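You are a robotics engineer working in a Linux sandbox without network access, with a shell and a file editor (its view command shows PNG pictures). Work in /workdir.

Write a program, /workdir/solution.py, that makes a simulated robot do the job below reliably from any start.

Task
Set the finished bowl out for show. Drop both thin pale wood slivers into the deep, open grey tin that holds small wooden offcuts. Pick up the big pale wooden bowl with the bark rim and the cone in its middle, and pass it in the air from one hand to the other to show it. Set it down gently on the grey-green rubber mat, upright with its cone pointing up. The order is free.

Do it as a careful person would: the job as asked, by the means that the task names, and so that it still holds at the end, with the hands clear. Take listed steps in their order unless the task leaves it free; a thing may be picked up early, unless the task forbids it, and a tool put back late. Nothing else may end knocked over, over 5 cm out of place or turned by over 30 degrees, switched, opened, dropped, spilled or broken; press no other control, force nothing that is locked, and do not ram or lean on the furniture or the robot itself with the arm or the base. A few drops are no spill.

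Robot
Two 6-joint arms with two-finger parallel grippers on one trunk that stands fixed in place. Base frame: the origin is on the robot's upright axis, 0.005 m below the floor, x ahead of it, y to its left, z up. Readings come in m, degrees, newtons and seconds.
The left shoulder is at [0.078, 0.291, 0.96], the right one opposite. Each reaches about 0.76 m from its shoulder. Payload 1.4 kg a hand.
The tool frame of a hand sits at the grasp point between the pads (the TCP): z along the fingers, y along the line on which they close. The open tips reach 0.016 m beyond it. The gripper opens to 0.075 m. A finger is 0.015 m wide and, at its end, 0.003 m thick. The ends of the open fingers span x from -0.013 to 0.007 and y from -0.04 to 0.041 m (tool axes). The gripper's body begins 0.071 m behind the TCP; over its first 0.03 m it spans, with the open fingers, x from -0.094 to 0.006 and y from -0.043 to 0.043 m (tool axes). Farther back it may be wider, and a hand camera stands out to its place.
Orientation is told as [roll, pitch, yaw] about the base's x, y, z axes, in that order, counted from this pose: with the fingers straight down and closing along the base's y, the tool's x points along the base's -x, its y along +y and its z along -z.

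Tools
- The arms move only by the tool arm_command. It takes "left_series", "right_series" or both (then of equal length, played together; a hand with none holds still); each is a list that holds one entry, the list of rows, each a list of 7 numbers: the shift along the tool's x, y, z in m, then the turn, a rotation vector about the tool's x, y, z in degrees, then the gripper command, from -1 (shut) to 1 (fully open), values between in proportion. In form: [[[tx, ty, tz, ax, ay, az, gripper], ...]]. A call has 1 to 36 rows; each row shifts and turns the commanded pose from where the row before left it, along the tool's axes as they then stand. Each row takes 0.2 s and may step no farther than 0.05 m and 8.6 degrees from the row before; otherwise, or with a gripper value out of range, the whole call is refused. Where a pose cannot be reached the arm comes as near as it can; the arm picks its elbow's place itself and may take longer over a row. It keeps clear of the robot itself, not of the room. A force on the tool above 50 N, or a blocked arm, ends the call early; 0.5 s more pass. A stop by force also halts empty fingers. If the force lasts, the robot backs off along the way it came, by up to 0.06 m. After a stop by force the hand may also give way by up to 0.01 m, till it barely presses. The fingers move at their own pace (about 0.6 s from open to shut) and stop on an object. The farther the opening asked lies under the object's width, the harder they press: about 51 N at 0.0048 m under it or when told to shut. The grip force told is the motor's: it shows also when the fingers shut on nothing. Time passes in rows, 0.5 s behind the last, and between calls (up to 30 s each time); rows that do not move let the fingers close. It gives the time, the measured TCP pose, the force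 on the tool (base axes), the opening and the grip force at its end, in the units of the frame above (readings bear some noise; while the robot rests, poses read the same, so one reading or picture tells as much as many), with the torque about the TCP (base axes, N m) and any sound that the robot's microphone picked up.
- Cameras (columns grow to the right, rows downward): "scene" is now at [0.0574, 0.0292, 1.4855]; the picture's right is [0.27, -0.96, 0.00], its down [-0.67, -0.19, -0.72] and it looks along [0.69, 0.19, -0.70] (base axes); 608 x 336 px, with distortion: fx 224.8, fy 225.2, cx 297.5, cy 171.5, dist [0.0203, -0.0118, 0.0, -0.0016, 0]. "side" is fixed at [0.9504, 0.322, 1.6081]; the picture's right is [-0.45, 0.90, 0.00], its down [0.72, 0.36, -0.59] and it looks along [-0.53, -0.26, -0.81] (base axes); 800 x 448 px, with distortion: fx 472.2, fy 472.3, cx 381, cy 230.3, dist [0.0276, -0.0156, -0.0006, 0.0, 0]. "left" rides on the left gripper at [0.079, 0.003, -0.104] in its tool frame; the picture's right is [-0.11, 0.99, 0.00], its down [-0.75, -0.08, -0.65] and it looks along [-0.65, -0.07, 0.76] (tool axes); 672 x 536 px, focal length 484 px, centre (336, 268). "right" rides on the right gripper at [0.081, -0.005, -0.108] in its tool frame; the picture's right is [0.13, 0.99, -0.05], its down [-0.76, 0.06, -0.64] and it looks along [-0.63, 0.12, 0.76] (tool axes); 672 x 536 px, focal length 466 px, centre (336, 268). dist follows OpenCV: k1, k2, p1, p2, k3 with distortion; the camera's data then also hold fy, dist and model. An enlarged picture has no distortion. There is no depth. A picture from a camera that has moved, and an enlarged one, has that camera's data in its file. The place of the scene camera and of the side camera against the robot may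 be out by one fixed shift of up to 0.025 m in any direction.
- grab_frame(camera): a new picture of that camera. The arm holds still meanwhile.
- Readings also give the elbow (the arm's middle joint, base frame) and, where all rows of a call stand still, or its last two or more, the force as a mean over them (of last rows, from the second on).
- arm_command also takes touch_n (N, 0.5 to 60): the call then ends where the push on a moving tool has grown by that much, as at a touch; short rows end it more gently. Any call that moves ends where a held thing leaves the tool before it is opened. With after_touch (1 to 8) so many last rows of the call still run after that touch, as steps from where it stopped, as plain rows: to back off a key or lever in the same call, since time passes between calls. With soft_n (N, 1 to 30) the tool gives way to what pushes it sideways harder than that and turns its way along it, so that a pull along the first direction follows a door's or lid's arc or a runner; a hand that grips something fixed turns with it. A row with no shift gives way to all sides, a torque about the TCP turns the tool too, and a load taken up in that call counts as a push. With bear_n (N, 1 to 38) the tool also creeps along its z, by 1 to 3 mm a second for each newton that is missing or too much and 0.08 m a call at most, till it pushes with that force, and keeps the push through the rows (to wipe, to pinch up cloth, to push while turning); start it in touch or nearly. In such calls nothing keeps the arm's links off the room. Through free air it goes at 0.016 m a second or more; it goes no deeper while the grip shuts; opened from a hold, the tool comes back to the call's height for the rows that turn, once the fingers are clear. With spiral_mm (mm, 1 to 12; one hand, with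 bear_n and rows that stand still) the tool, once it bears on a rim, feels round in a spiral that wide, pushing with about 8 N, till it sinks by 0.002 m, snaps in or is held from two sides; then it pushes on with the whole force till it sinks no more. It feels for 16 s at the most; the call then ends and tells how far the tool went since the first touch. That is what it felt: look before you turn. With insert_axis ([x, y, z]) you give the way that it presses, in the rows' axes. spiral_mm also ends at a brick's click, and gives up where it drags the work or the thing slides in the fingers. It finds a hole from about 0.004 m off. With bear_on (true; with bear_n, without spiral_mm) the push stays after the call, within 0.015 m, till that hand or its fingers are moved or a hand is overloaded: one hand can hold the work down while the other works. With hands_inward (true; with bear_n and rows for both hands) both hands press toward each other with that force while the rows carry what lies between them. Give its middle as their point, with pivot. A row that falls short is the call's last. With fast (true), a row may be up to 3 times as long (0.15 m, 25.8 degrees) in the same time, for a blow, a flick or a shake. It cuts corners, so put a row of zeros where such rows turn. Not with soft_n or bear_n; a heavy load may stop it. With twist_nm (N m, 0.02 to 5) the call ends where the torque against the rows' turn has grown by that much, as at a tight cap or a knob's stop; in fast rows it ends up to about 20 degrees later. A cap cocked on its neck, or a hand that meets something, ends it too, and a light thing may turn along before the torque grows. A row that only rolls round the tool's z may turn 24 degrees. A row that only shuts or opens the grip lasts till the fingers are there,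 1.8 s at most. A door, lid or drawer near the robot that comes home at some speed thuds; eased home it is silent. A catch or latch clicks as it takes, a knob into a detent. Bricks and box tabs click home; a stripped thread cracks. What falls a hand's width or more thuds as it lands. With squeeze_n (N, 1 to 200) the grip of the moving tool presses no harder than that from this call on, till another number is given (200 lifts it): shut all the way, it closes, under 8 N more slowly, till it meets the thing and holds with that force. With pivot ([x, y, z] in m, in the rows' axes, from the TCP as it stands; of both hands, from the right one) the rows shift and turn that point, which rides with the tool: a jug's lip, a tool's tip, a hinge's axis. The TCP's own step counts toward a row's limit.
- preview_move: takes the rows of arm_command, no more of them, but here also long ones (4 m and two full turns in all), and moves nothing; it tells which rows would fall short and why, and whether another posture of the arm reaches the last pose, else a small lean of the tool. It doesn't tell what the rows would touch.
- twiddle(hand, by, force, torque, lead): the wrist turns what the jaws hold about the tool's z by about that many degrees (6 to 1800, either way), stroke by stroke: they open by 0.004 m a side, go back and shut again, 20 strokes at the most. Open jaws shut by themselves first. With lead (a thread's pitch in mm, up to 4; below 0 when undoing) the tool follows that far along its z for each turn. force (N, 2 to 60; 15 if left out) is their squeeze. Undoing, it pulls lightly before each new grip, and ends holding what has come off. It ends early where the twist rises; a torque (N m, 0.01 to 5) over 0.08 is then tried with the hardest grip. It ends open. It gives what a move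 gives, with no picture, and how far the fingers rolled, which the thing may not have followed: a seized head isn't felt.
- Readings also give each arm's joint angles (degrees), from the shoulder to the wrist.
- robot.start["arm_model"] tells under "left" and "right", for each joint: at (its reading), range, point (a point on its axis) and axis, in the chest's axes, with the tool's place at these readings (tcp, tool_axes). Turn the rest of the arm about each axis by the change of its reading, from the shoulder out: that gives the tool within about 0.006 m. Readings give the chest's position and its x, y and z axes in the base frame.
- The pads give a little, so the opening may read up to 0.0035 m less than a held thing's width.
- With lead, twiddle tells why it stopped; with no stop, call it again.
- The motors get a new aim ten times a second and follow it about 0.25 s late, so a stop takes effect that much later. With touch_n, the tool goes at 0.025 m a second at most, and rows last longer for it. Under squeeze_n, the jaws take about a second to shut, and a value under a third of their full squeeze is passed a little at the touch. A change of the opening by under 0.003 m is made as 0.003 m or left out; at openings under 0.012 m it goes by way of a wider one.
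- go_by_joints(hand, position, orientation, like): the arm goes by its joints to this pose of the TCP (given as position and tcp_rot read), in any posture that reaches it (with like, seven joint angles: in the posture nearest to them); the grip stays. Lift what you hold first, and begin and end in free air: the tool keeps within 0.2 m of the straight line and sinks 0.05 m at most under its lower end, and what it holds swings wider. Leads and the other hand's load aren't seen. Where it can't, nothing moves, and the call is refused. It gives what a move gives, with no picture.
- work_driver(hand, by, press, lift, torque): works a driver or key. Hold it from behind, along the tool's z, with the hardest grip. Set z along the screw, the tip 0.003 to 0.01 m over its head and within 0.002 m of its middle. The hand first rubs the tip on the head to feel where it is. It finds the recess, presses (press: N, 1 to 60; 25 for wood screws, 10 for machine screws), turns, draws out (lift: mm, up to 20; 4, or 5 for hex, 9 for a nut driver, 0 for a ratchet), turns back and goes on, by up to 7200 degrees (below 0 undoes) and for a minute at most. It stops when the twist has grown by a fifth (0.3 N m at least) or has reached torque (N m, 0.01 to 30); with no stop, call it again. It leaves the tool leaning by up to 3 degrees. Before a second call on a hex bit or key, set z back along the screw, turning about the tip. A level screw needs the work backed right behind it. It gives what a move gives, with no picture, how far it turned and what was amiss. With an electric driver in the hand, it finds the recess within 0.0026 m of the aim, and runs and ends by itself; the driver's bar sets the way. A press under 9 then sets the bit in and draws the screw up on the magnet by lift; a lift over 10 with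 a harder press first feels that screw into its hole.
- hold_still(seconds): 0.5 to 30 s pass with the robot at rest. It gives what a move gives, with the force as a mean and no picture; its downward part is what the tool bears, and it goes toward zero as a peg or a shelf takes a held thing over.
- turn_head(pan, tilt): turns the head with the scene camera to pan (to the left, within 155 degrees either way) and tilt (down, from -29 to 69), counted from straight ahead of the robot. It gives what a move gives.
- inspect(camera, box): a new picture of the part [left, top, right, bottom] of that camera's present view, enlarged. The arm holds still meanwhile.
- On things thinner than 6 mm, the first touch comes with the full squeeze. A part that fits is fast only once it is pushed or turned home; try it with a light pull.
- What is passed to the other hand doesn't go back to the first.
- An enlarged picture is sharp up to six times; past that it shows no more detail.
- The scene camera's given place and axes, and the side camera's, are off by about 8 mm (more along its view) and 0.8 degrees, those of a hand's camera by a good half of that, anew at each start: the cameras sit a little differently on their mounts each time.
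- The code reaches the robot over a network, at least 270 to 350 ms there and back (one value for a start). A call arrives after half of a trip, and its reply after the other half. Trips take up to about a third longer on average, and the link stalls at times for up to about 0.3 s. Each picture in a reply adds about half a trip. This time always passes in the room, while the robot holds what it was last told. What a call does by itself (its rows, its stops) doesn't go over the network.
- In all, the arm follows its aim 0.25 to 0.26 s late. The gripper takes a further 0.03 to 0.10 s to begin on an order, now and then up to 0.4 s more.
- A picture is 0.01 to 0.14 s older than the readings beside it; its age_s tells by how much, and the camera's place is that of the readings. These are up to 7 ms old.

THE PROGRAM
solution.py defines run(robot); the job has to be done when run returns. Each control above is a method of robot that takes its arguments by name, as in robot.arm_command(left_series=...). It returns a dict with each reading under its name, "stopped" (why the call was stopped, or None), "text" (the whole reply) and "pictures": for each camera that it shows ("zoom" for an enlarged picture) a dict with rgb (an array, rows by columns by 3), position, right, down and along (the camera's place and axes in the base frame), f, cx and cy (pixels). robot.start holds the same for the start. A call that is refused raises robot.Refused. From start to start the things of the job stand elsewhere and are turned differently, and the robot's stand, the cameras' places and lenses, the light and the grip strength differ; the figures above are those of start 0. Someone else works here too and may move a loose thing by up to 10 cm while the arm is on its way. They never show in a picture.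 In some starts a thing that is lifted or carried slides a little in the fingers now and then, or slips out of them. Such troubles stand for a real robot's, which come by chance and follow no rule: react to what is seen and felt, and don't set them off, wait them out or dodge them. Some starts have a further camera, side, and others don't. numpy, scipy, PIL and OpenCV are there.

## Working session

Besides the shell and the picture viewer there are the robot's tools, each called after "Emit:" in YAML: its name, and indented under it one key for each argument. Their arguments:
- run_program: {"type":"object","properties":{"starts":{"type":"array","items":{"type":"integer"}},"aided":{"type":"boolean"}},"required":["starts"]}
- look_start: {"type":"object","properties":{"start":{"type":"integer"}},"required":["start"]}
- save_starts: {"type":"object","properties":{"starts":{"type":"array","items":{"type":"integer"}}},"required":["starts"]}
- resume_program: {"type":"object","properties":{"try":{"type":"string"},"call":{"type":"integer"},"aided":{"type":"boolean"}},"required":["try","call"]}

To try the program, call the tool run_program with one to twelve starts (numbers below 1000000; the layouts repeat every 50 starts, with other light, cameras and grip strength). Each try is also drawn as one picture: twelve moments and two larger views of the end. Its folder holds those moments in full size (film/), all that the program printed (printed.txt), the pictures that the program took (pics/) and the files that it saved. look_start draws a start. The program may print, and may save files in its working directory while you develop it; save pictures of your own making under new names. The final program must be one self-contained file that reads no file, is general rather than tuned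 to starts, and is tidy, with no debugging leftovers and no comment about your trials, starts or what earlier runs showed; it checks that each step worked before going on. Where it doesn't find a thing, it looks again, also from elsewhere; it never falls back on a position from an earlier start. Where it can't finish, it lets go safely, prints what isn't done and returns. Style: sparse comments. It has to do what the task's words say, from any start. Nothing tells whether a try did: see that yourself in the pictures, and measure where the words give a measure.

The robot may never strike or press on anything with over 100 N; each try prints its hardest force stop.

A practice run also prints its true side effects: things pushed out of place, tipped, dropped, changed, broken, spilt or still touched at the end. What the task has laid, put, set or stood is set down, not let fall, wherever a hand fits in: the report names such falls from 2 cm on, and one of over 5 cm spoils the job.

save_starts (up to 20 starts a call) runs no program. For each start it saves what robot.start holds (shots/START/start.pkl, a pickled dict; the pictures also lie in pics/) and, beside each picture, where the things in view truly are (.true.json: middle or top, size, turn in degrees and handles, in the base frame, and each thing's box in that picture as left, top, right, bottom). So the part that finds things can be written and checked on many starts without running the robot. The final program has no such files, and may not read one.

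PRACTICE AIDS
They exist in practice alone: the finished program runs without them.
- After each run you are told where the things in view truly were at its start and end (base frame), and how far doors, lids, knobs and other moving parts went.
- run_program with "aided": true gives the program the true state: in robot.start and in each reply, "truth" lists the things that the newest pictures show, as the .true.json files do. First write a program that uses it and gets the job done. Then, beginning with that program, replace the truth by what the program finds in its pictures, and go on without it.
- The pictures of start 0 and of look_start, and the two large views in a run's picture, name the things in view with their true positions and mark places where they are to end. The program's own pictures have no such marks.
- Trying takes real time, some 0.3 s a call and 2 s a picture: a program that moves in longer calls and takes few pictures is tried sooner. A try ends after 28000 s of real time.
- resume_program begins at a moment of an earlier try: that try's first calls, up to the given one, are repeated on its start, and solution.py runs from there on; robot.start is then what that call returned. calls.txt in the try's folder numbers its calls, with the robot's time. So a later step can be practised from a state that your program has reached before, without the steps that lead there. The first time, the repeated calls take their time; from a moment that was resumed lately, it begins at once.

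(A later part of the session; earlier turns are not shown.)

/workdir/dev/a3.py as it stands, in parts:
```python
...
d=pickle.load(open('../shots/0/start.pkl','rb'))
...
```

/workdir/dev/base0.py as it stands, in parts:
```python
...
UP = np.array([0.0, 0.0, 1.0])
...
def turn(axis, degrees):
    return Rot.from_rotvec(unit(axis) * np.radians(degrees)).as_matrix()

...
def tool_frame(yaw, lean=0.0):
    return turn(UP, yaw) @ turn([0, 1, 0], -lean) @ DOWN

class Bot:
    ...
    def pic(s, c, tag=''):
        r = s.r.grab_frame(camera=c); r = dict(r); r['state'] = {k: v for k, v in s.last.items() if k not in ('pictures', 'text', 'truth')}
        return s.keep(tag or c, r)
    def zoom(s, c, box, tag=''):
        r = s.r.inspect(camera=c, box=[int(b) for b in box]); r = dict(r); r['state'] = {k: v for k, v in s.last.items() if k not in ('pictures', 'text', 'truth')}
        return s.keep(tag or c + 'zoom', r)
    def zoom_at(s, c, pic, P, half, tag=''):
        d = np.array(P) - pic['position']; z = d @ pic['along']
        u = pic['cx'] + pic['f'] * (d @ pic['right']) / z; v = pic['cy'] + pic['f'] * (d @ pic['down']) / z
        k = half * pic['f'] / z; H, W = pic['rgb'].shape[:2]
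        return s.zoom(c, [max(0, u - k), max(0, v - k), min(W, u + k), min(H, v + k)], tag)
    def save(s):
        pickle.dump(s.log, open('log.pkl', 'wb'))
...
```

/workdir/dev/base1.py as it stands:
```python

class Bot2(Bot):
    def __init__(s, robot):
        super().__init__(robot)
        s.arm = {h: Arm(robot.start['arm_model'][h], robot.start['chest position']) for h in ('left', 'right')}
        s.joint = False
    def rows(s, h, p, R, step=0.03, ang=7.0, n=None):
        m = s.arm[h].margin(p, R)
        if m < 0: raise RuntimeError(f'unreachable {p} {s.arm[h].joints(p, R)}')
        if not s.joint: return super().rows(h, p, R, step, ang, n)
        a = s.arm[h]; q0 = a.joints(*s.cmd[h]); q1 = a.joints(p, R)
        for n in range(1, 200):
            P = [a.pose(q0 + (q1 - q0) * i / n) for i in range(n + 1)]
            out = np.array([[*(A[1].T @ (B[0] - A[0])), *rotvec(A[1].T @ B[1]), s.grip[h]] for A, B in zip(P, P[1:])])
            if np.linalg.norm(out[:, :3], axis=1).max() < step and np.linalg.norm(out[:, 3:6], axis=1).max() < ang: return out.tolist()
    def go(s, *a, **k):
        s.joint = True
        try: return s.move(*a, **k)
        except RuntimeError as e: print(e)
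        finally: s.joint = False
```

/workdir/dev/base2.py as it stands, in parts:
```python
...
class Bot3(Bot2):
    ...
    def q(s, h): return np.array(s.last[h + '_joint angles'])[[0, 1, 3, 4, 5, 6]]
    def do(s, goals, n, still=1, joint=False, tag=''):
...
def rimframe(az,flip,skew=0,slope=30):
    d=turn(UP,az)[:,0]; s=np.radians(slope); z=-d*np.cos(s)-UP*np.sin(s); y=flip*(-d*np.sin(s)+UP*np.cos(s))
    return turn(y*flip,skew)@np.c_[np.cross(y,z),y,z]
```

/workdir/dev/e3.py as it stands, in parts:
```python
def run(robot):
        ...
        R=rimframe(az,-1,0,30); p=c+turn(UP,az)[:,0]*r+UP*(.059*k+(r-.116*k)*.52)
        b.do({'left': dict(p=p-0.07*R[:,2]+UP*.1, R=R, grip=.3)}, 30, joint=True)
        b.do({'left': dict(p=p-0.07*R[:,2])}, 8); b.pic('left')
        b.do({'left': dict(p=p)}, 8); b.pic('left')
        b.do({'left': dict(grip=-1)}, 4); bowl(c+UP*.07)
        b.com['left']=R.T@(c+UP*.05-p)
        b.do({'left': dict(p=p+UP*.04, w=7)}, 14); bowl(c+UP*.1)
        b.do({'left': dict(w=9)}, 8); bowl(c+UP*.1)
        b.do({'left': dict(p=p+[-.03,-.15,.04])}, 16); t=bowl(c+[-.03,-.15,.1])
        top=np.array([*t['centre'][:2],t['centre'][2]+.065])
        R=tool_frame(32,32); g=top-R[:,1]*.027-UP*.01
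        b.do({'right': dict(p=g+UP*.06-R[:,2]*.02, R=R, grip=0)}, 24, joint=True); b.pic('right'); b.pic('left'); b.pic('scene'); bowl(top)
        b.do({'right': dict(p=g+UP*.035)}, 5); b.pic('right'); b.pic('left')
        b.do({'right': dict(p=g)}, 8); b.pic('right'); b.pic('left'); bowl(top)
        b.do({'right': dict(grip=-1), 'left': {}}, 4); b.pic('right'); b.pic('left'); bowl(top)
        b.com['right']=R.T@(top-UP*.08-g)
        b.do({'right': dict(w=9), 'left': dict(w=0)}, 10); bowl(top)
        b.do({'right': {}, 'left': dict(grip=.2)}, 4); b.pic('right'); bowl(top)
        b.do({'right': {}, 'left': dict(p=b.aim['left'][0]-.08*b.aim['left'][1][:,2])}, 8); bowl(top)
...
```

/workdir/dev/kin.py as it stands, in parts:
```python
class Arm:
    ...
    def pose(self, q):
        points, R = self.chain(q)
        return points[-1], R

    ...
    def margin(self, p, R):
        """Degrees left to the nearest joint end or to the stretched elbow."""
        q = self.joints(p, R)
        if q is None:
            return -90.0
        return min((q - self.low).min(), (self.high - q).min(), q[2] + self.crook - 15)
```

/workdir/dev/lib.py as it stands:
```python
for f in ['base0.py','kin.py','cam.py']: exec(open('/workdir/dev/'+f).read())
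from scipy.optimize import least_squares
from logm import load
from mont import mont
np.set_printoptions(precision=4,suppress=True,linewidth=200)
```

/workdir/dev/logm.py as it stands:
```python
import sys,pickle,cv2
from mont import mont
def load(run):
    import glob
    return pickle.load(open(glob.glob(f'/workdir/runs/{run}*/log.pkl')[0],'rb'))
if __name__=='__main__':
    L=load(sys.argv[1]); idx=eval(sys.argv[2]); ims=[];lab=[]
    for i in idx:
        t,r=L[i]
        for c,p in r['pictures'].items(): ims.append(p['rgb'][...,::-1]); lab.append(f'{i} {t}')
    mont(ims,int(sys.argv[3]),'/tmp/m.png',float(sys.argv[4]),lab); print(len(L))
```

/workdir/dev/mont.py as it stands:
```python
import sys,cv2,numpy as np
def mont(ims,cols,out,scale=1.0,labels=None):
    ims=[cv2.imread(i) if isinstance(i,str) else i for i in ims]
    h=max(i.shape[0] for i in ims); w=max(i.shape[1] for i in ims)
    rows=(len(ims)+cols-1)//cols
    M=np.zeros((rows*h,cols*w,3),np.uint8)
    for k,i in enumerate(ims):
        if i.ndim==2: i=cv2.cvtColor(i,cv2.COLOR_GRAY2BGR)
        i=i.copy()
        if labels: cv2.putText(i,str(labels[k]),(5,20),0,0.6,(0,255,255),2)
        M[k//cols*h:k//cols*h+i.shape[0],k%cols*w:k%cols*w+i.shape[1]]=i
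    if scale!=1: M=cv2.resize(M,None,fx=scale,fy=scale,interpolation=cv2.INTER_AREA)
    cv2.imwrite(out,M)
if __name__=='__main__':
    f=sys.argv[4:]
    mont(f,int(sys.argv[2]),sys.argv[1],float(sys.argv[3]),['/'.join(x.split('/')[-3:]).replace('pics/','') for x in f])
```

View /tmp/m.png

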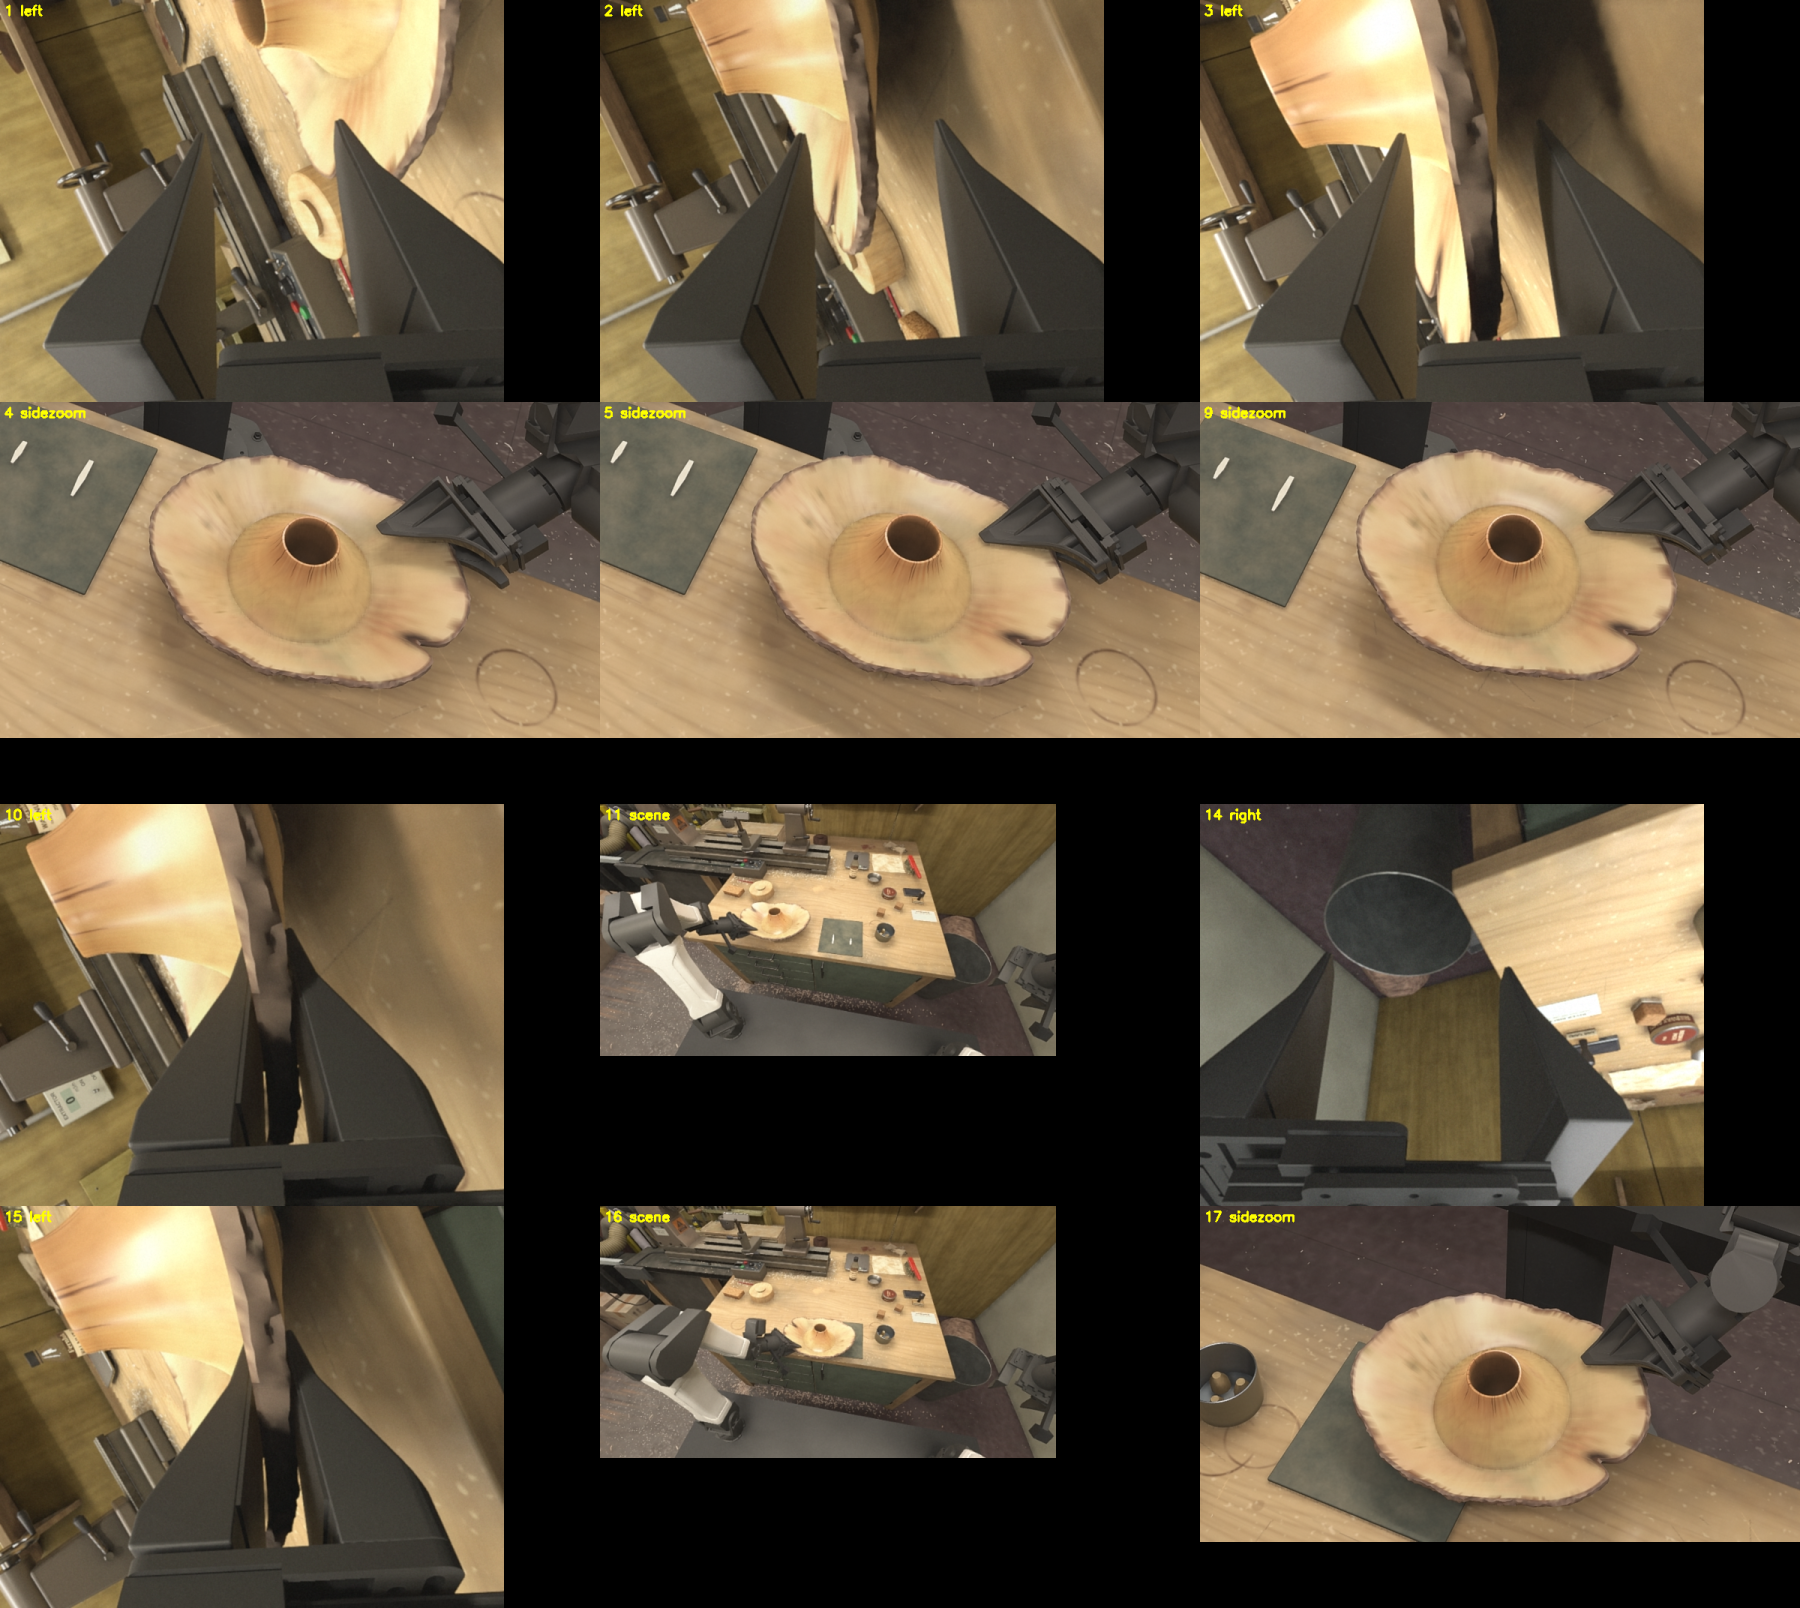

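```bash
cd /workdir; sed -i 's/w=7/w=4.4/; s/w=9/w=4.4/g; s/\[-.03,-.15,/[-.07,-.17,/g; s/tool_frame(32,32)/tool_frame(32,28)/' dev/e3.py; cat dev/base0.py dev/kin.py dev/base1.py dev/base2.py dev/e3.py > solution.py
```

```text
(no output)
```

Emit:
run_program:
  starts: [2]
  aided: true

```text
start 2: the program crashed; ended at 33 s after 15 calls; force stops 0; side effects: volcano bowl is still touched; picture: runs/007_start2/film.png
truly, at the start (base frame, m): wood sliver middle [0.477, -0.159, 0.879], turned -10.0 degrees; scrap tin middle [0.47, -0.48, 0.904], turned 36.0 degrees; wood sliver middle [0.457, -0.254, 0.879], turned -10.0 degrees; volcano bowl middle [0.518, 0.115, 0.937], turned 177.0 degrees; rubber mat top [0.5, -0.208, 0.877], turned -12.0 degrees; rubber mat middle [0.5, -0.208, 0.874], turned -10.0 degrees; parted off stub middle [0.448, -0.47, 0.89], turned 36.0 degrees; parted off stub middle [0.489, -0.466, 0.888], turned 36.0 degrees; parted off stub middle [0.473, -0.503, 0.892], turned 36.0 degrees; oil applicator middle [0.65, -0.359, 0.893], turned -17.0 degrees; top drawer middle [0.645, 0.398, 0.732], slid to 0.0 (shut 0.0, open 0.389); bench cupboard door middle [0.389, -0.202, 0.484], turned to 0.0 degrees (shut 0.0, open 100.0)
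truly, at the end (base frame, m): wood sliver middle [0.477, -0.159, 0.879], turned -10.0 degrees; scrap tin middle [0.47, -0.48, 0.904], turned 36.0 degrees; wood sliver middle [0.457, -0.254, 0.879], turned -10.0 degrees; volcano bowl middle [0.449, -0.057, 0.981], turned 178.0 degrees; rubber mat top [0.5, -0.208, 0.877], turned -12.0 degrees; parted off stub middle [0.448, -0.47, 0.89], turned 36.0 degrees; rubber mat middle [0.5, -0.208, 0.874], turned -10.0 degrees; parted off stub middle [0.489, -0.466, 0.888], turned 36.0 degrees; parted off stub middle [0.473, -0.503, 0.892], turned 36.0 degrees; oil applicator middle [0.65, -0.359, 0.893], turned -17.0 degrees
truly, parts that move: top drawer slides from 0 (shut) to 389 (open) mm: 0 at the start, 0 to 0 on the way, 0 at the end; bench cupboard door turns from 0 (shut) to 100 (open) degrees: 0 at the start, 0 to 0 on the way, 0 at the end; second drawer slides from 0 (shut) to 389 (open) mm: 0 at the start, 0 to 0 on the way, 0 at the end
 l err [-1.6 -0.1 -4.1] [-0.   0.7 -0. ] F [-0.1, 0.2, -2.0] w 0.075 0.2 tq [-0.05 -0.37 -1.14  0.07  0.   -0.01] unit [-0.193 -0.204  0.048 -0.001  0.   ]  
 r err [-1.5  0.5 -4.1] [-0.   0.6  0. ] F [-1.8, 0.6, -2.6] w 0.075 0.0 tq [-0.2  -0.13 -1.4   0.09 -0.   -0.02] unit [-0.194 -0.206  0.046 -0.001  0.   ]  
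 l err [-1.3  0.3 -1.6] [0.6 0.2 0. ] F [-1.9, -1.2, -0.6] w 0.049 0.1 tq [-0.12  0.22 -0.18 -0.04 -0.11  0.05] unit [-0.318 -0.26  -0.007 -0.141  0.038]  
 l err [0.1 1.7 2.5] [ 0.8 -0.4  0. ] F [-0.3, 0.2, 1.3] w 0.049 0.1 tq [ 0.16  0.62  0.6  -0.12 -0.09  0.1 ] unit [-0.319 -0.244 -0.008 -0.141  0.038]  
 l err [ 1.2 -0.4  4.7] [-0.1 -0.8 -0.2] F [-0.7, 1.3, 1.0] w 0.049 0.1 tq [ 0.06  0.52  0.45 -0.    0.06  0.  ] unit [-0.361 -0.267 -0.048 -0.128  0.038]  
 l err [ 1.1 -0.4  1.9] [-0.2 -0.6 -0.2] F [-0.1, 1.0, 0.9] w 0.0112 52.8 tq [-0.08  0.1   0.17  0.08  0.06 -0.02] unit [-0.361 -0.265 -0.048 -0.128  0.038]  
    [0.52, 0.115, 0.938] 178.0 1
 l err [-1.4 -0.4 -5.7] [-0.4  0.5 -0.2] F [0.0, -0.1, -5.8] w 0.0112 52.7 tq [ 0.06 -2.59 -2.33 -0.27 -0.92  0.19] unit [-0.398 -0.316 -0.084 -0.225  0.038]  
    [0.518, 0.115, 0.966] 178.0 3
 l err [-1.4 -0.4 -5.6] [-0.4  0.5 -0.2] F [-0.4, -0.2, -6.5] w 0.0112 53.3 tq [ 0.06 -2.59 -2.33 -0.27 -0.92  0.19] unit [-0.398 -0.316 -0.084 -0.225  0.038]  
    [0.518, 0.115, 0.966] 178.0 3
 l err [ 0.3 -1.2  1.8] [-0.8 -0.1 -0.7] F [3.1, -0.8, -2.7] w 0.0112 52.3 tq [ 0.29 -2.61 -1.63 -0.89 -0.32  0.16] unit [-0.465 -0.447 -0.228 -0.122  0.038]  
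    [0.449, -0.057, 0.981] 178.0 3
Traceback (most recent call last):
  File "solution.py", line 207, in run
    b.do({'right': dict(p=g+UP*.06-R[:,2]*.02, R=R, grip=0)}, 24, joint=True); b.pic('right'); b.pic('left'); b.pic('scene'); bowl(top)
    ~~~~^^^^^^^^^^^^^^^^^^^^^^^^^^^^^^^^^^^^^^^^^^^^^^^^^^^^^^^^^^^^^^^^^^^^^
  File "solution.py", line 170, in do
    q = a.joints(p0, R0) * (1 - t) + t * a.joints(p, R) if joint else a.joints(p0 + (p - p0) * t, R0 @ from_rotvec(v * t))
                                     ~~^~~~~~~~~~~~~~~~
TypeError: unsupported operand type(s) for *: 'float' and 'NoneType'
```

```bash
cd /workdir; rm /tmp/m.png; R=$(ls -d runs/* | tail -1); echo $R; tail -n +8 $R/printed.txt | tr -s ' '; cd dev; python3 logm.py $(basename $R) "[2,7,9,11,13,15,16,17,18,20,23,25]" 4 0.62
```

```text
runs/007_start2
 l err [-1.4 -0.4 -5.7] [-0.4 0.5 -0.2] F [0.0, -0.1, -5.8] w 0.0112 52.7 tq [ 0.06 -2.59 -2.33 -0.27 -0.92 0.19] unit [-0.398 -0.316 -0.084 -0.225 0.038] 
 [0.518, 0.115, 0.966] 178.0 3
 l err [-1.4 -0.4 -5.6] [-0.4 0.5 -0.2] F [-0.4, -0.2, -6.5] w 0.0112 53.3 tq [ 0.06 -2.59 -2.33 -0.27 -0.92 0.19] unit [-0.398 -0.316 -0.084 -0.225 0.038] 
 [0.518, 0.115, 0.966] 178.0 3
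 l err [ 0.3 -1.2 1.8] [-0.8 -0.1 -0.7] F [3.1, -0.8, -2.7] w 0.0112 52.3 tq [ 0.29 -2.61 -1.63 -0.89 -0.32 0.16] unit [-0.465 -0.447 -0.228 -0.122 0.038] 
 [0.449, -0.057, 0.981] 178.0 3
Traceback (most recent call last):
 File "solution.py", line 207, in run
 b.do({'right': dict(p=g+UP*.06-R[:,2]*.02, R=R, grip=0)}, 24, joint=True); b.pic('right'); b.pic('left'); b.pic('scene'); bowl(top)
 ~~~~^^^^^^^^^^^^^^^^^^^^^^^^^^^^^^^^^^^^^^^^^^^^^^^^^^^^^^^^^^^^^^^^^^^^^
 File "solution.py", line 170, in do
 q = a.joints(p0, R0) * (1 - t) + t * a.joints(p, R) if joint else a.joints(p0 + (p - p0) * t, R0 @ from_rotvec(v * t))
 ~~^~~~~~~~~~~~~~~~
TypeError: unsupported operand type(s) for *: 'float' and 'NoneType'Traceback (most recent call last):
  File "/workdir/dev/logm.py", line 9, in <module>
    t,r=L[i]
        ~^^^
IndexError: list index out of range
```

View /tmp/m.png

```text
The path /tmp/m.png does not exist. Please provide a valid path.
```

```bash
cd /workdir; cat > dev/e4.py <<'E'
import io, contextlib
def run(robot):
    with contextlib.redirect_stdout(open('out.txt', 'w')):
        run2(robot)
def run2(robot):
    b = Bot3(robot); H = ('left', 'right')
    try:
        b.do({h: dict(p=[*b.aim[h][0][:2], max(b.aim[h][0][2], 0.96 if b.aim[h][0][0] > .45 else 1.0)]) for h in H}, 7, still=0)
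        g = {}
        for h in H:
            p, R = b.arm[h].pose([b.q(h)[0] * .5, -20, 100, 78, 90, 0]); g[h] = dict(p=p, R=R)
        b.do(g, 12, joint=True, still=0)
        for h in H:
            p, R = b.arm[h].pose([-65, -20, 100, 78, 90, 0]); g[h] = dict(p=p, R=R)
        b.do(g, 18, joint=True); park = g
        robot.turn_head(pan=0, tilt=55)
        r = b.pic('scene'); sc = r['pictures']['scene']; T = r['truth']
        get = lambda n: np.array([t.get('top', t.get('centre')) for t in T if t['name'] == n][0])
        mat = get('rubber mat')
        b.zoom_at('scene', sc, mat, .14, 'mat'); b.zoom_at('scene', sc, get('volcano bowl'), .19, 'bowl'); b.zoom_at('scene', sc, get('scrap tin'), .1, 'tin')
        b.zoom('scene', [110, 55, 490, 265], 'wide')
        for h in H:
            a = b.arm[h]; d = mat - a.foot; head = np.degrees(np.arctan2(d[1], d[0])); u = turn(UP, head)[:, 0]
            p = a.foot + u * .27 + UP * .07
            ang = np.degrees(np.arctan2(np.hypot(*d[:2]) - .17, 1.1 - mat[2]))
            b.go(h, p, tool_frame(head, max(ang - 35, 10)), step=.045, ang=8, still=1); b.pic(h, 'look')
            if h == 'right':
                for p, yaw in [(mat - u * .1 + UP * .12, head), (mat - [.05, 0, 0] + UP * .05, head * .4)]:
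                    for lean in range(10, 50, 5):
                        if a.margin(p, tool_frame(yaw, lean)) > 4:
                            b.go(h, p, tool_frame(yaw, lean), still=1, grip=1 if yaw == head else -.2); b.pic(h, 'near'); break
                b.go(h, b.cmd[h][0] + UP * .1 - u * .06, grip=-.75)
                t = get('scrap tin'); d = t - a.foot; yaw = np.degrees(np.arctan2(d[1], d[0]))
                for back, up in [(.07, .12), (.01, .07)]:
                  p = t + UP * up - back * turn(UP, yaw)[:, 0]
                  for lean in range(15, 50, 5):
                    if a.margin(p, tool_frame(yaw, lean)) > 4:
                        b.go(h, p, tool_frame(yaw, lean), still=1); b.pic(h, 'attin'); break
                b.go(h, b.cmd[h][0] + UP * .08 - [.08, 0, 0])
            for az in (140, 165):
                az = az * a.side; R = rimframe(az, -a.side); p = mat + UP * .2 + .14 * turn(UP, az)[:, 0]
                if a.margin(p, R) > 3:
                    b.go(h, p, R, step=.045, ang=8, still=1, grip=.3); b.pic(h, 'rimlike')
            b.go(h, *a.pose([10, -20, 100, 78, 90, 0]), step=.045, ang=8, grip=-1); b.pic(h, 'shut')
    finally:
        b.save()
E
cat dev/base0.py dev/kin.py dev/base1.py dev/base2.py dev/e4.py > solution.py; df -h /workdir | tail -1
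```

```text
/dev/vda        252G  1.8G   80G   3% /
```

Emit:
run_program:
  starts: [1,2,3,4,5,6]
  aided: true

```text
start 1: the program ran to its end; ended at 55 s after 33 calls; force stops 0; side effects: none; picture: runs/008_start1/film.png
truly, at the start (base frame, m): wood sliver middle [0.418, 0.091, 0.748], turned 5.0 degrees; scrap tin middle [0.376, -0.121, 0.768], turned 72.0 degrees; wood sliver middle [0.422, 0.007, 0.748], turned 5.0 degrees; volcano bowl middle [0.448, 0.326, 0.798], turned -177.0 degrees; rubber mat top [0.447, 0.055, 0.746], turned 3.0 degrees; parted off stub middle [0.357, -0.125, 0.757], turned 72.0 degrees; parted off stub middle [0.382, -0.102, 0.755], turned 72.0 degrees; parted off stub middle [0.389, -0.136, 0.757], turned 72.0 degrees; rubber mat middle [0.447, 0.055, 0.743], turned 5.0 degrees; oil applicator middle [0.621, -0.176, 0.76], turned -32.0 degrees
truly, at the end (base frame, m): wood sliver middle [0.418, 0.091, 0.748], turned 5.0 degrees; scrap tin middle [0.376, -0.121, 0.768], turned 72.0 degrees; wood sliver middle [0.422, 0.007, 0.748], turned 5.0 degrees; volcano bowl middle [0.448, 0.326, 0.798], turned -177.0 degrees; rubber mat top [0.447, 0.055, 0.746], turned 3.0 degrees; parted off stub middle [0.357, -0.125, 0.757], turned 72.0 degrees; parted off stub middle [0.389, -0.136, 0.757], turned 72.0 degrees; parted off stub middle [0.382, -0.102, 0.755], turned 72.0 degrees; rubber mat middle [0.447, 0.055, 0.743], turned 5.0 degrees
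truly, parts that move: bench cupboard door turns from 0 (shut) to 100 (open) degrees: 0 at the start, 0 to 0 on the way, 0 at the end

start 2: the program ran to its end; ended at 54 s after 33 calls; force stops 0; side effects: none; picture: runs/008_start2/film.png
truly, at the start (base frame, m): wood sliver middle [0.477, -0.159, 0.879], turned -10.0 degrees; scrap tin middle [0.47, -0.48, 0.904], turned 36.0 degrees; wood sliver middle [0.457, -0.254, 0.879], turned -10.0 degrees; volcano bowl middle [0.518, 0.115, 0.937], turned 177.0 degrees; rubber mat top [0.5, -0.208, 0.877], turned -12.0 degrees; rubber mat middle [0.5, -0.208, 0.874], turned -10.0 degrees; parted off stub middle [0.448, -0.47, 0.89], turned 36.0 degrees; parted off stub middle [0.489, -0.466, 0.888], turned 36.0 degrees; parted off stub middle [0.473, -0.503, 0.892], turned 36.0 degrees; oil applicator middle [0.65, -0.359, 0.893], turned -17.0 degrees; top drawer middle [0.645, 0.398, 0.732], slid to 0.0 (shut 0.0, open 0.389); bench cupboard door middle [0.389, -0.202, 0.484], turned to 0.0 degrees (shut 0.0, open 100.0)
truly, at the end (base frame, m): wood sliver middle [0.477, -0.159, 0.879], turned -10.0 degrees; scrap tin middle [0.47, -0.48, 0.904], turned 36.0 degrees; wood sliver middle [0.457, -0.254, 0.879], turned -10.0 degrees; volcano bowl middle [0.518, 0.115, 0.937], turned 177.0 degrees; rubber mat top [0.5, -0.208, 0.877], turned -12.0 degrees; rubber mat middle [0.5, -0.208, 0.874], turned -10.0 degrees; parted off stub middle [0.448, -0.47, 0.89], turned 36.0 degrees; parted off stub middle [0.489, -0.466, 0.888], turned 36.0 degrees; parted off stub middle [0.473, -0.503, 0.892], turned 36.0 degrees; oil applicator middle [0.65, -0.359, 0.893], turned -17.0 degrees
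truly, parts that move: top drawer slides from 0 (shut) to 389 (open) mm: 0 at the start, 0 to 0 on the way, 0 at the end; bench cupboard door turns from 0 (shut) to 100 (open) degrees: 0 at the start, 0 to 0 on the way, 0 at the end

start 3: the program ran to its end; ended at 57 s after 33 calls; force stops 0; side effects: none; picture: runs/008_start3/film.png
truly, at the start (base frame, m): wood sliver middle [0.443, 0.113, 0.829], turned 4.0 degrees; scrap tin middle [0.432, -0.194, 0.851], turned 151.0 degrees; wood sliver middle [0.447, 0.02, 0.829], turned 4.0 degrees; volcano bowl middle [0.452, 0.356, 0.884], turned 8.0 degrees; rubber mat top [0.476, 0.073, 0.827], turned 2.0 degrees; parted off stub middle [0.433, -0.216, 0.839], turned 151.0 degrees; parted off stub middle [0.413, -0.184, 0.837], turned 151.0 degrees; parted off stub middle [0.45, -0.183, 0.841], turned 151.0 degrees; glue bottle middle [0.615, -0.238, 0.919], turned 43.0 degrees; felt wax applicator middle [0.668, -0.325, 0.843], turned 43.0 degrees
truly, at the end (base frame, m): wood sliver middle [0.443, 0.113, 0.829], turned 4.0 degrees; scrap tin middle [0.432, -0.194, 0.851], turned 151.0 degrees; wood sliver middle [0.534, 0.034, 0.829], turned 5.0 degrees; volcano bowl middle [0.452, 0.356, 0.884], turned 8.0 degrees; rubber mat top [0.476, 0.073, 0.827], turned 2.0 degrees; parted off stub middle [0.413, -0.184, 0.837], turned 151.0 degrees; parted off stub middle [0.433, -0.216, 0.839], turned 151.0 degrees; parted off stub middle [0.45, -0.183, 0.841], turned 151.0 degrees; rubber mat middle [0.476, 0.073, 0.824], turned 4.0 degrees; glue bottle middle [0.615, -0.238, 0.919], turned 43.0 degrees

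start 4: the program ran to its end; ended at 56 s after 35 calls; force stops 0; side effects: none; picture: runs/008_start4/film.png
truly, at the start (base frame, m): wood sliver middle [0.544, -0.038, 0.791], turned -1.0 degrees; scrap tin middle [0.481, -0.304, 0.813], turned -60.0 degrees; wood sliver middle [0.54, -0.125, 0.791], turned -1.0 degrees; volcano bowl middle [0.551, 0.225, 0.843], turned 87.0 degrees; rubber mat top [0.571, -0.078, 0.789], turned -3.0 degrees; parted off stub middle [0.46, -0.304, 0.802], turned -60.0 degrees; lid middle [0.527, 0.552, 1.011], turned 22.0 degrees; parted off stub middle [0.491, -0.285, 0.8], turned -60.0 degrees; parted off stub middle [0.492, -0.322, 0.799], turned -60.0 degrees; deionised water bottle middle [0.527, 0.552, 0.901], turned 22.0 degrees; rubber mat middle [0.571, -0.078, 0.787], turned -1.0 degrees; polish cap middle [0.643, 0.501, 0.885], turned -41.0 degrees; polish can middle [0.643, 0.501, 0.831], turned -41.0 degrees
truly, at the end (base frame, m): wood sliver middle [0.544, -0.038, 0.791], turned -1.0 degrees; scrap tin middle [0.481, -0.304, 0.813], turned -60.0 degrees; wood sliver middle [0.54, -0.125, 0.791], turned -1.0 degrees; volcano bowl middle [0.551, 0.225, 0.843], turned 87.0 degrees; rubber mat top [0.571, -0.078, 0.789], turned -3.0 degrees; parted off stub middle [0.46, -0.304, 0.802], turned -60.0 degrees; parted off stub middle [0.491, -0.285, 0.8], turned -60.0 degrees; parted off stub middle [0.492, -0.322, 0.799], turned -60.0 degrees; lid middle [0.527, 0.552, 1.011], turned 22.0 degrees; deionised water bottle middle [0.527, 0.552, 0.901], turned 22.0 degrees

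start 5: the program ran to its end; ended at 56 s after 33 calls; force stops 0; side effects: none; picture: runs/008_start5/film.png
truly, at the start (base frame, m): wood sliver middle [0.424, 0.154, 0.772], turned 7.0 degrees; scrap tin middle [0.439, -0.134, 0.793], turned -167.0 degrees; wood sliver middle [0.431, 0.067, 0.772], turned 7.0 degrees; volcano bowl middle [0.499, 0.415, 0.824], turned -176.0 degrees; rubber mat top [0.456, 0.118, 0.771], turned 5.0 degrees; parted off stub middle [0.419, -0.138, 0.781], turned -167.0 degrees; parted off stub middle [0.445, -0.114, 0.782], turned -167.0 degrees; parted off stub middle [0.453, -0.148, 0.782], turned -167.0 degrees; rubber mat middle [0.456, 0.118, 0.768], turned 7.0 degrees; felt wax applicator middle [0.633, -0.203, 0.784], turned 45.0 degrees
truly, at the end (base frame, m): wood sliver middle [0.424, 0.154, 0.772], turned 7.0 degrees; scrap tin middle [0.439, -0.134, 0.793], turned -167.0 degrees; wood sliver middle [0.431, 0.067, 0.772], turned 7.0 degrees; volcano bowl middle [0.499, 0.415, 0.824], turned -176.0 degrees; rubber mat top [0.456, 0.118, 0.771], turned 5.0 degrees; parted off stub middle [0.419, -0.138, 0.781], turned -167.0 degrees; parted off stub middle [0.453, -0.148, 0.782], turned -167.0 degrees; parted off stub middle [0.445, -0.114, 0.782], turned -167.0 degrees; rubber mat middle [0.456, 0.118, 0.768], turned 7.0 degrees
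truly, parts that move: bench cupboard door turns from 0 (shut) to 100 (open) degrees: 0 at the start, 0 to 0 on the way, 0 at the end

start 6: the program ran to its end; ended at 57 s after 35 calls; force stops 0; side effects: none; picture: runs/008_start6/film.png
truly, at the start (base frame, m): wood sliver middle [0.501, 0.02, 0.76], turned 1.0 degrees; scrap tin middle [0.494, -0.298, 0.781], turned 149.0 degrees; wood sliver middle [0.5, -0.064, 0.76], turned 1.0 degrees; volcano bowl middle [0.48, 0.355, 0.81], turned -166.0 degrees; rubber mat top [0.528, -0.018, 0.758], turned -1.0 degrees; rubber mat middle [0.528, -0.018, 0.756], turned 1.0 degrees; parted off stub middle [0.476, -0.287, 0.768], turned 149.0 degrees; parted off stub middle [0.511, -0.288, 0.772], turned 149.0 degrees; parted off stub middle [0.494, -0.318, 0.769], turned 149.0 degrees
truly, at the end (base frame, m): wood sliver middle [0.501, 0.02, 0.76], turned 1.0 degrees; scrap tin middle [0.494, -0.298, 0.781], turned 149.0 degrees; wood sliver middle [0.5, -0.064, 0.76], turned 1.0 degrees; volcano bowl middle [0.48, 0.355, 0.81], turned -166.0 degrees; rubber mat top [0.528, -0.018, 0.758], turned -1.0 degrees; parted off stub middle [0.476, -0.287, 0.768], turned 149.0 degrees; parted off stub middle [0.494, -0.318, 0.769], turned 149.0 degrees; parted off stub middle [0.511, -0.288, 0.772], turned 149.0 degrees
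truly, parts that move: bench cupboard door turns from 0 (shut) to 100 (open) degrees: 0 at the start, 0 to 0 on the way, 0 at the end
```

```bash
cd /workdir/dev; sed -i 's/s=f.{i} {tag} {cn} n.*/s=f"{i} {tag} {cn}"+(f" {np.round(x,1)}" if cn=="zoom" else "")/; s/ q {np.round(st\[cn+._joint angles.\])}//' a1.py; for s in 1 2 3 4 5 6; do echo == $s; python3 a1.py 008_start$s | grep -v wide | sort -k3,3 -s | tr -s ' '; done; python3 logm.py 008_start4 "[2,3,4,5,6,7,8,9,10,11,12,13,14,15,16,17]" 4 0.6
```

```text
== 1
0 start left tcp [ -6.8 -13.3 7.5] rot_tool [ 3.1 -3.6 0.8]
6 look left tcp [ -9.2 -13.4 10.3] rot_tool [ 1.2 -4.2 1.1]
9 shut left tcp [-8.9 -6.9 15.3] rot_tool [ 1.4 -4.5 1.3]
0 start right tcp [ 1.9 -4.9 -7. ] rot_tool [ 2. -0.1 -7.7]
10 look right tcp [ 4.9 -3.5 -3.7] rot_tool [ 1.1 1.7 -7.7]
11 near right tcp [ 5.2 -2.6 -6.8] rot_tool [ 1.1 1.8 -7.9]
12 near right tcp [ 6.2 -7.2 -9.1] rot_tool [ 1.8 1.1 -7.9]
16 shut right tcp [ 74.2 -113.8 -31.3] rot_tool [-17.5 7. -8. ]
2 mat zoom [ -3.4 -6.4 -19.4 0.4 -1.2 0.4]
3 bowl zoom [ 270.8 -502.3 -8.4 30.5 18.3 8.3]
== 2
6 look left tcp [-13.7 0. 8.4] rot_tool [-1. -2.3 -1.2]
9 look right tcp [-7.2 1.4 1.9] rot_tool [ 0.9 0. -1.1]
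10 near right tcp [-5.9 1.4 2.6] rot_tool [ 0.8 0.2 -1.1]
16 shut right tcp [-8.1 0.9 0.8] rot_tool [ 0.8 -0.1 -1. ]
2 mat zoom [-1.2 5. -5.3 0.2 -0.6 -0.1]
== 3
6 look left tcp [ 1.6 -1.4 0.9] rot_tool [ 0.8 0. -0.7]
9 shut left tcp [3.4 0.3 1.9] rot_tool [ 1.2 -0.1 -0.6]
10 look right tcp [-0.3 -6.4 -6.1] rot_tool [-0.5 3. 2.2]
11 near right tcp [ 4.6 -9.4 -6.9] rot_tool [-0.7 3.2 2.4]
13 attin right tcp [-1.6 -4.5 -4.2] rot_tool [-0.9 2.9 2. ]
16 shut right tcp [-2.7 -1. -4.6] rot_tool [-1.1 2.7 2. ]
2 mat zoom [-11.6 8.9 -11.9 -0.7 -0.5 0.1]
3 bowl zoom [ 232. -428.8 91.7 24.1 19.2 8.9]
== 4
6 look left tcp [-5.8 -2.2 8.1] rot_tool [-0.7 -2.2 0.4]
9 shut left tcp [-5.2 2.3 11.1] rot_tool [-0.6 -2.3 0.5]
0 start right tcp [-4.9 -1. 6.7] rot_tool [-1.6 2.2 3.5]
10 look right tcp [-9.6 -4. 4.8] rot_tool [-2.1 1.8 3.6]
11 near right tcp [-4.9 -6.5 6.2] rot_tool [-2.2 2.2 3.6]
12 near right tcp [-3.7 -7.2 6.1] rot_tool [-1.6 2.9 3.5]
13 attin right tcp [-6.9 1.6 4.6] rot_tool [-2.3 2.2 3.4]
17 shut right tcp [-11. 1.1 4.5] rot_tool [-2.1 1.9 3.5]
2 mat zoom [ -4.3 -5.7 -15.1 -0.1 0.1 0.7]
3 bowl zoom [545.7 369.2 297.1 -21.3 39.4 -4.7]
== 5
0 start left tcp [-1.8 -2.5 3.3] rot_tool [ 1.5 0.3 -1.7]
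6 look left tcp [-4.9 -2.2 2.9] rot_tool [ 1. 0.4 -1.6]
9 shut left tcp [-5.7 -3.6 3.7] rot_tool [ 1.2 0.2 -1.4]
0 start right tcp [ 92. -127.5 82.2] rot_tool [-11.1 18.2 -8.4]
10 look right tcp [ 6.8 -10.8 5.3] rot_tool [ 3.3 2.3 -2.2]
11 near right tcp [ 8.1 -8.5 4.1] rot_tool [ 3.5 2.5 -2.3]
12 near right tcp [ 7.2 -12.7 1.7] rot_tool [ 4.2 0.7 -2.9]
2 mat zoom [-1.9 -1.2 -5.7 0.4 -0.2 0.9]
== 6
0 start left tcp [-2.4 7.9 -2.4] rot_tool [-1.4 0.3 1.1]
6 look left tcp [-0.3 8.8 -1.6] rot_tool [-0.8 1. 1.2]
9 shut left tcp [-2.8 7.7 -1. ] rot_tool [-0.5 0.9 1.3]
10 look right tcp [-6.6 3.7 3.1] rot_tool [ 1.6 0.2 -0.3]
11 near right tcp [-4.7 4. 1.4] rot_tool [ 1.6 0.3 -0.6]
12 near right tcp [-1.8 1.5 0.8] rot_tool [ 1.4 0.1 -0.4]
17 shut right tcp [-8.1 4. 3.6] rot_tool [ 1.2 0. -0.6]
2 mat zoom [ 0.2 5.8 -8.9 -0.5 -0.4 -0.5]
18
```

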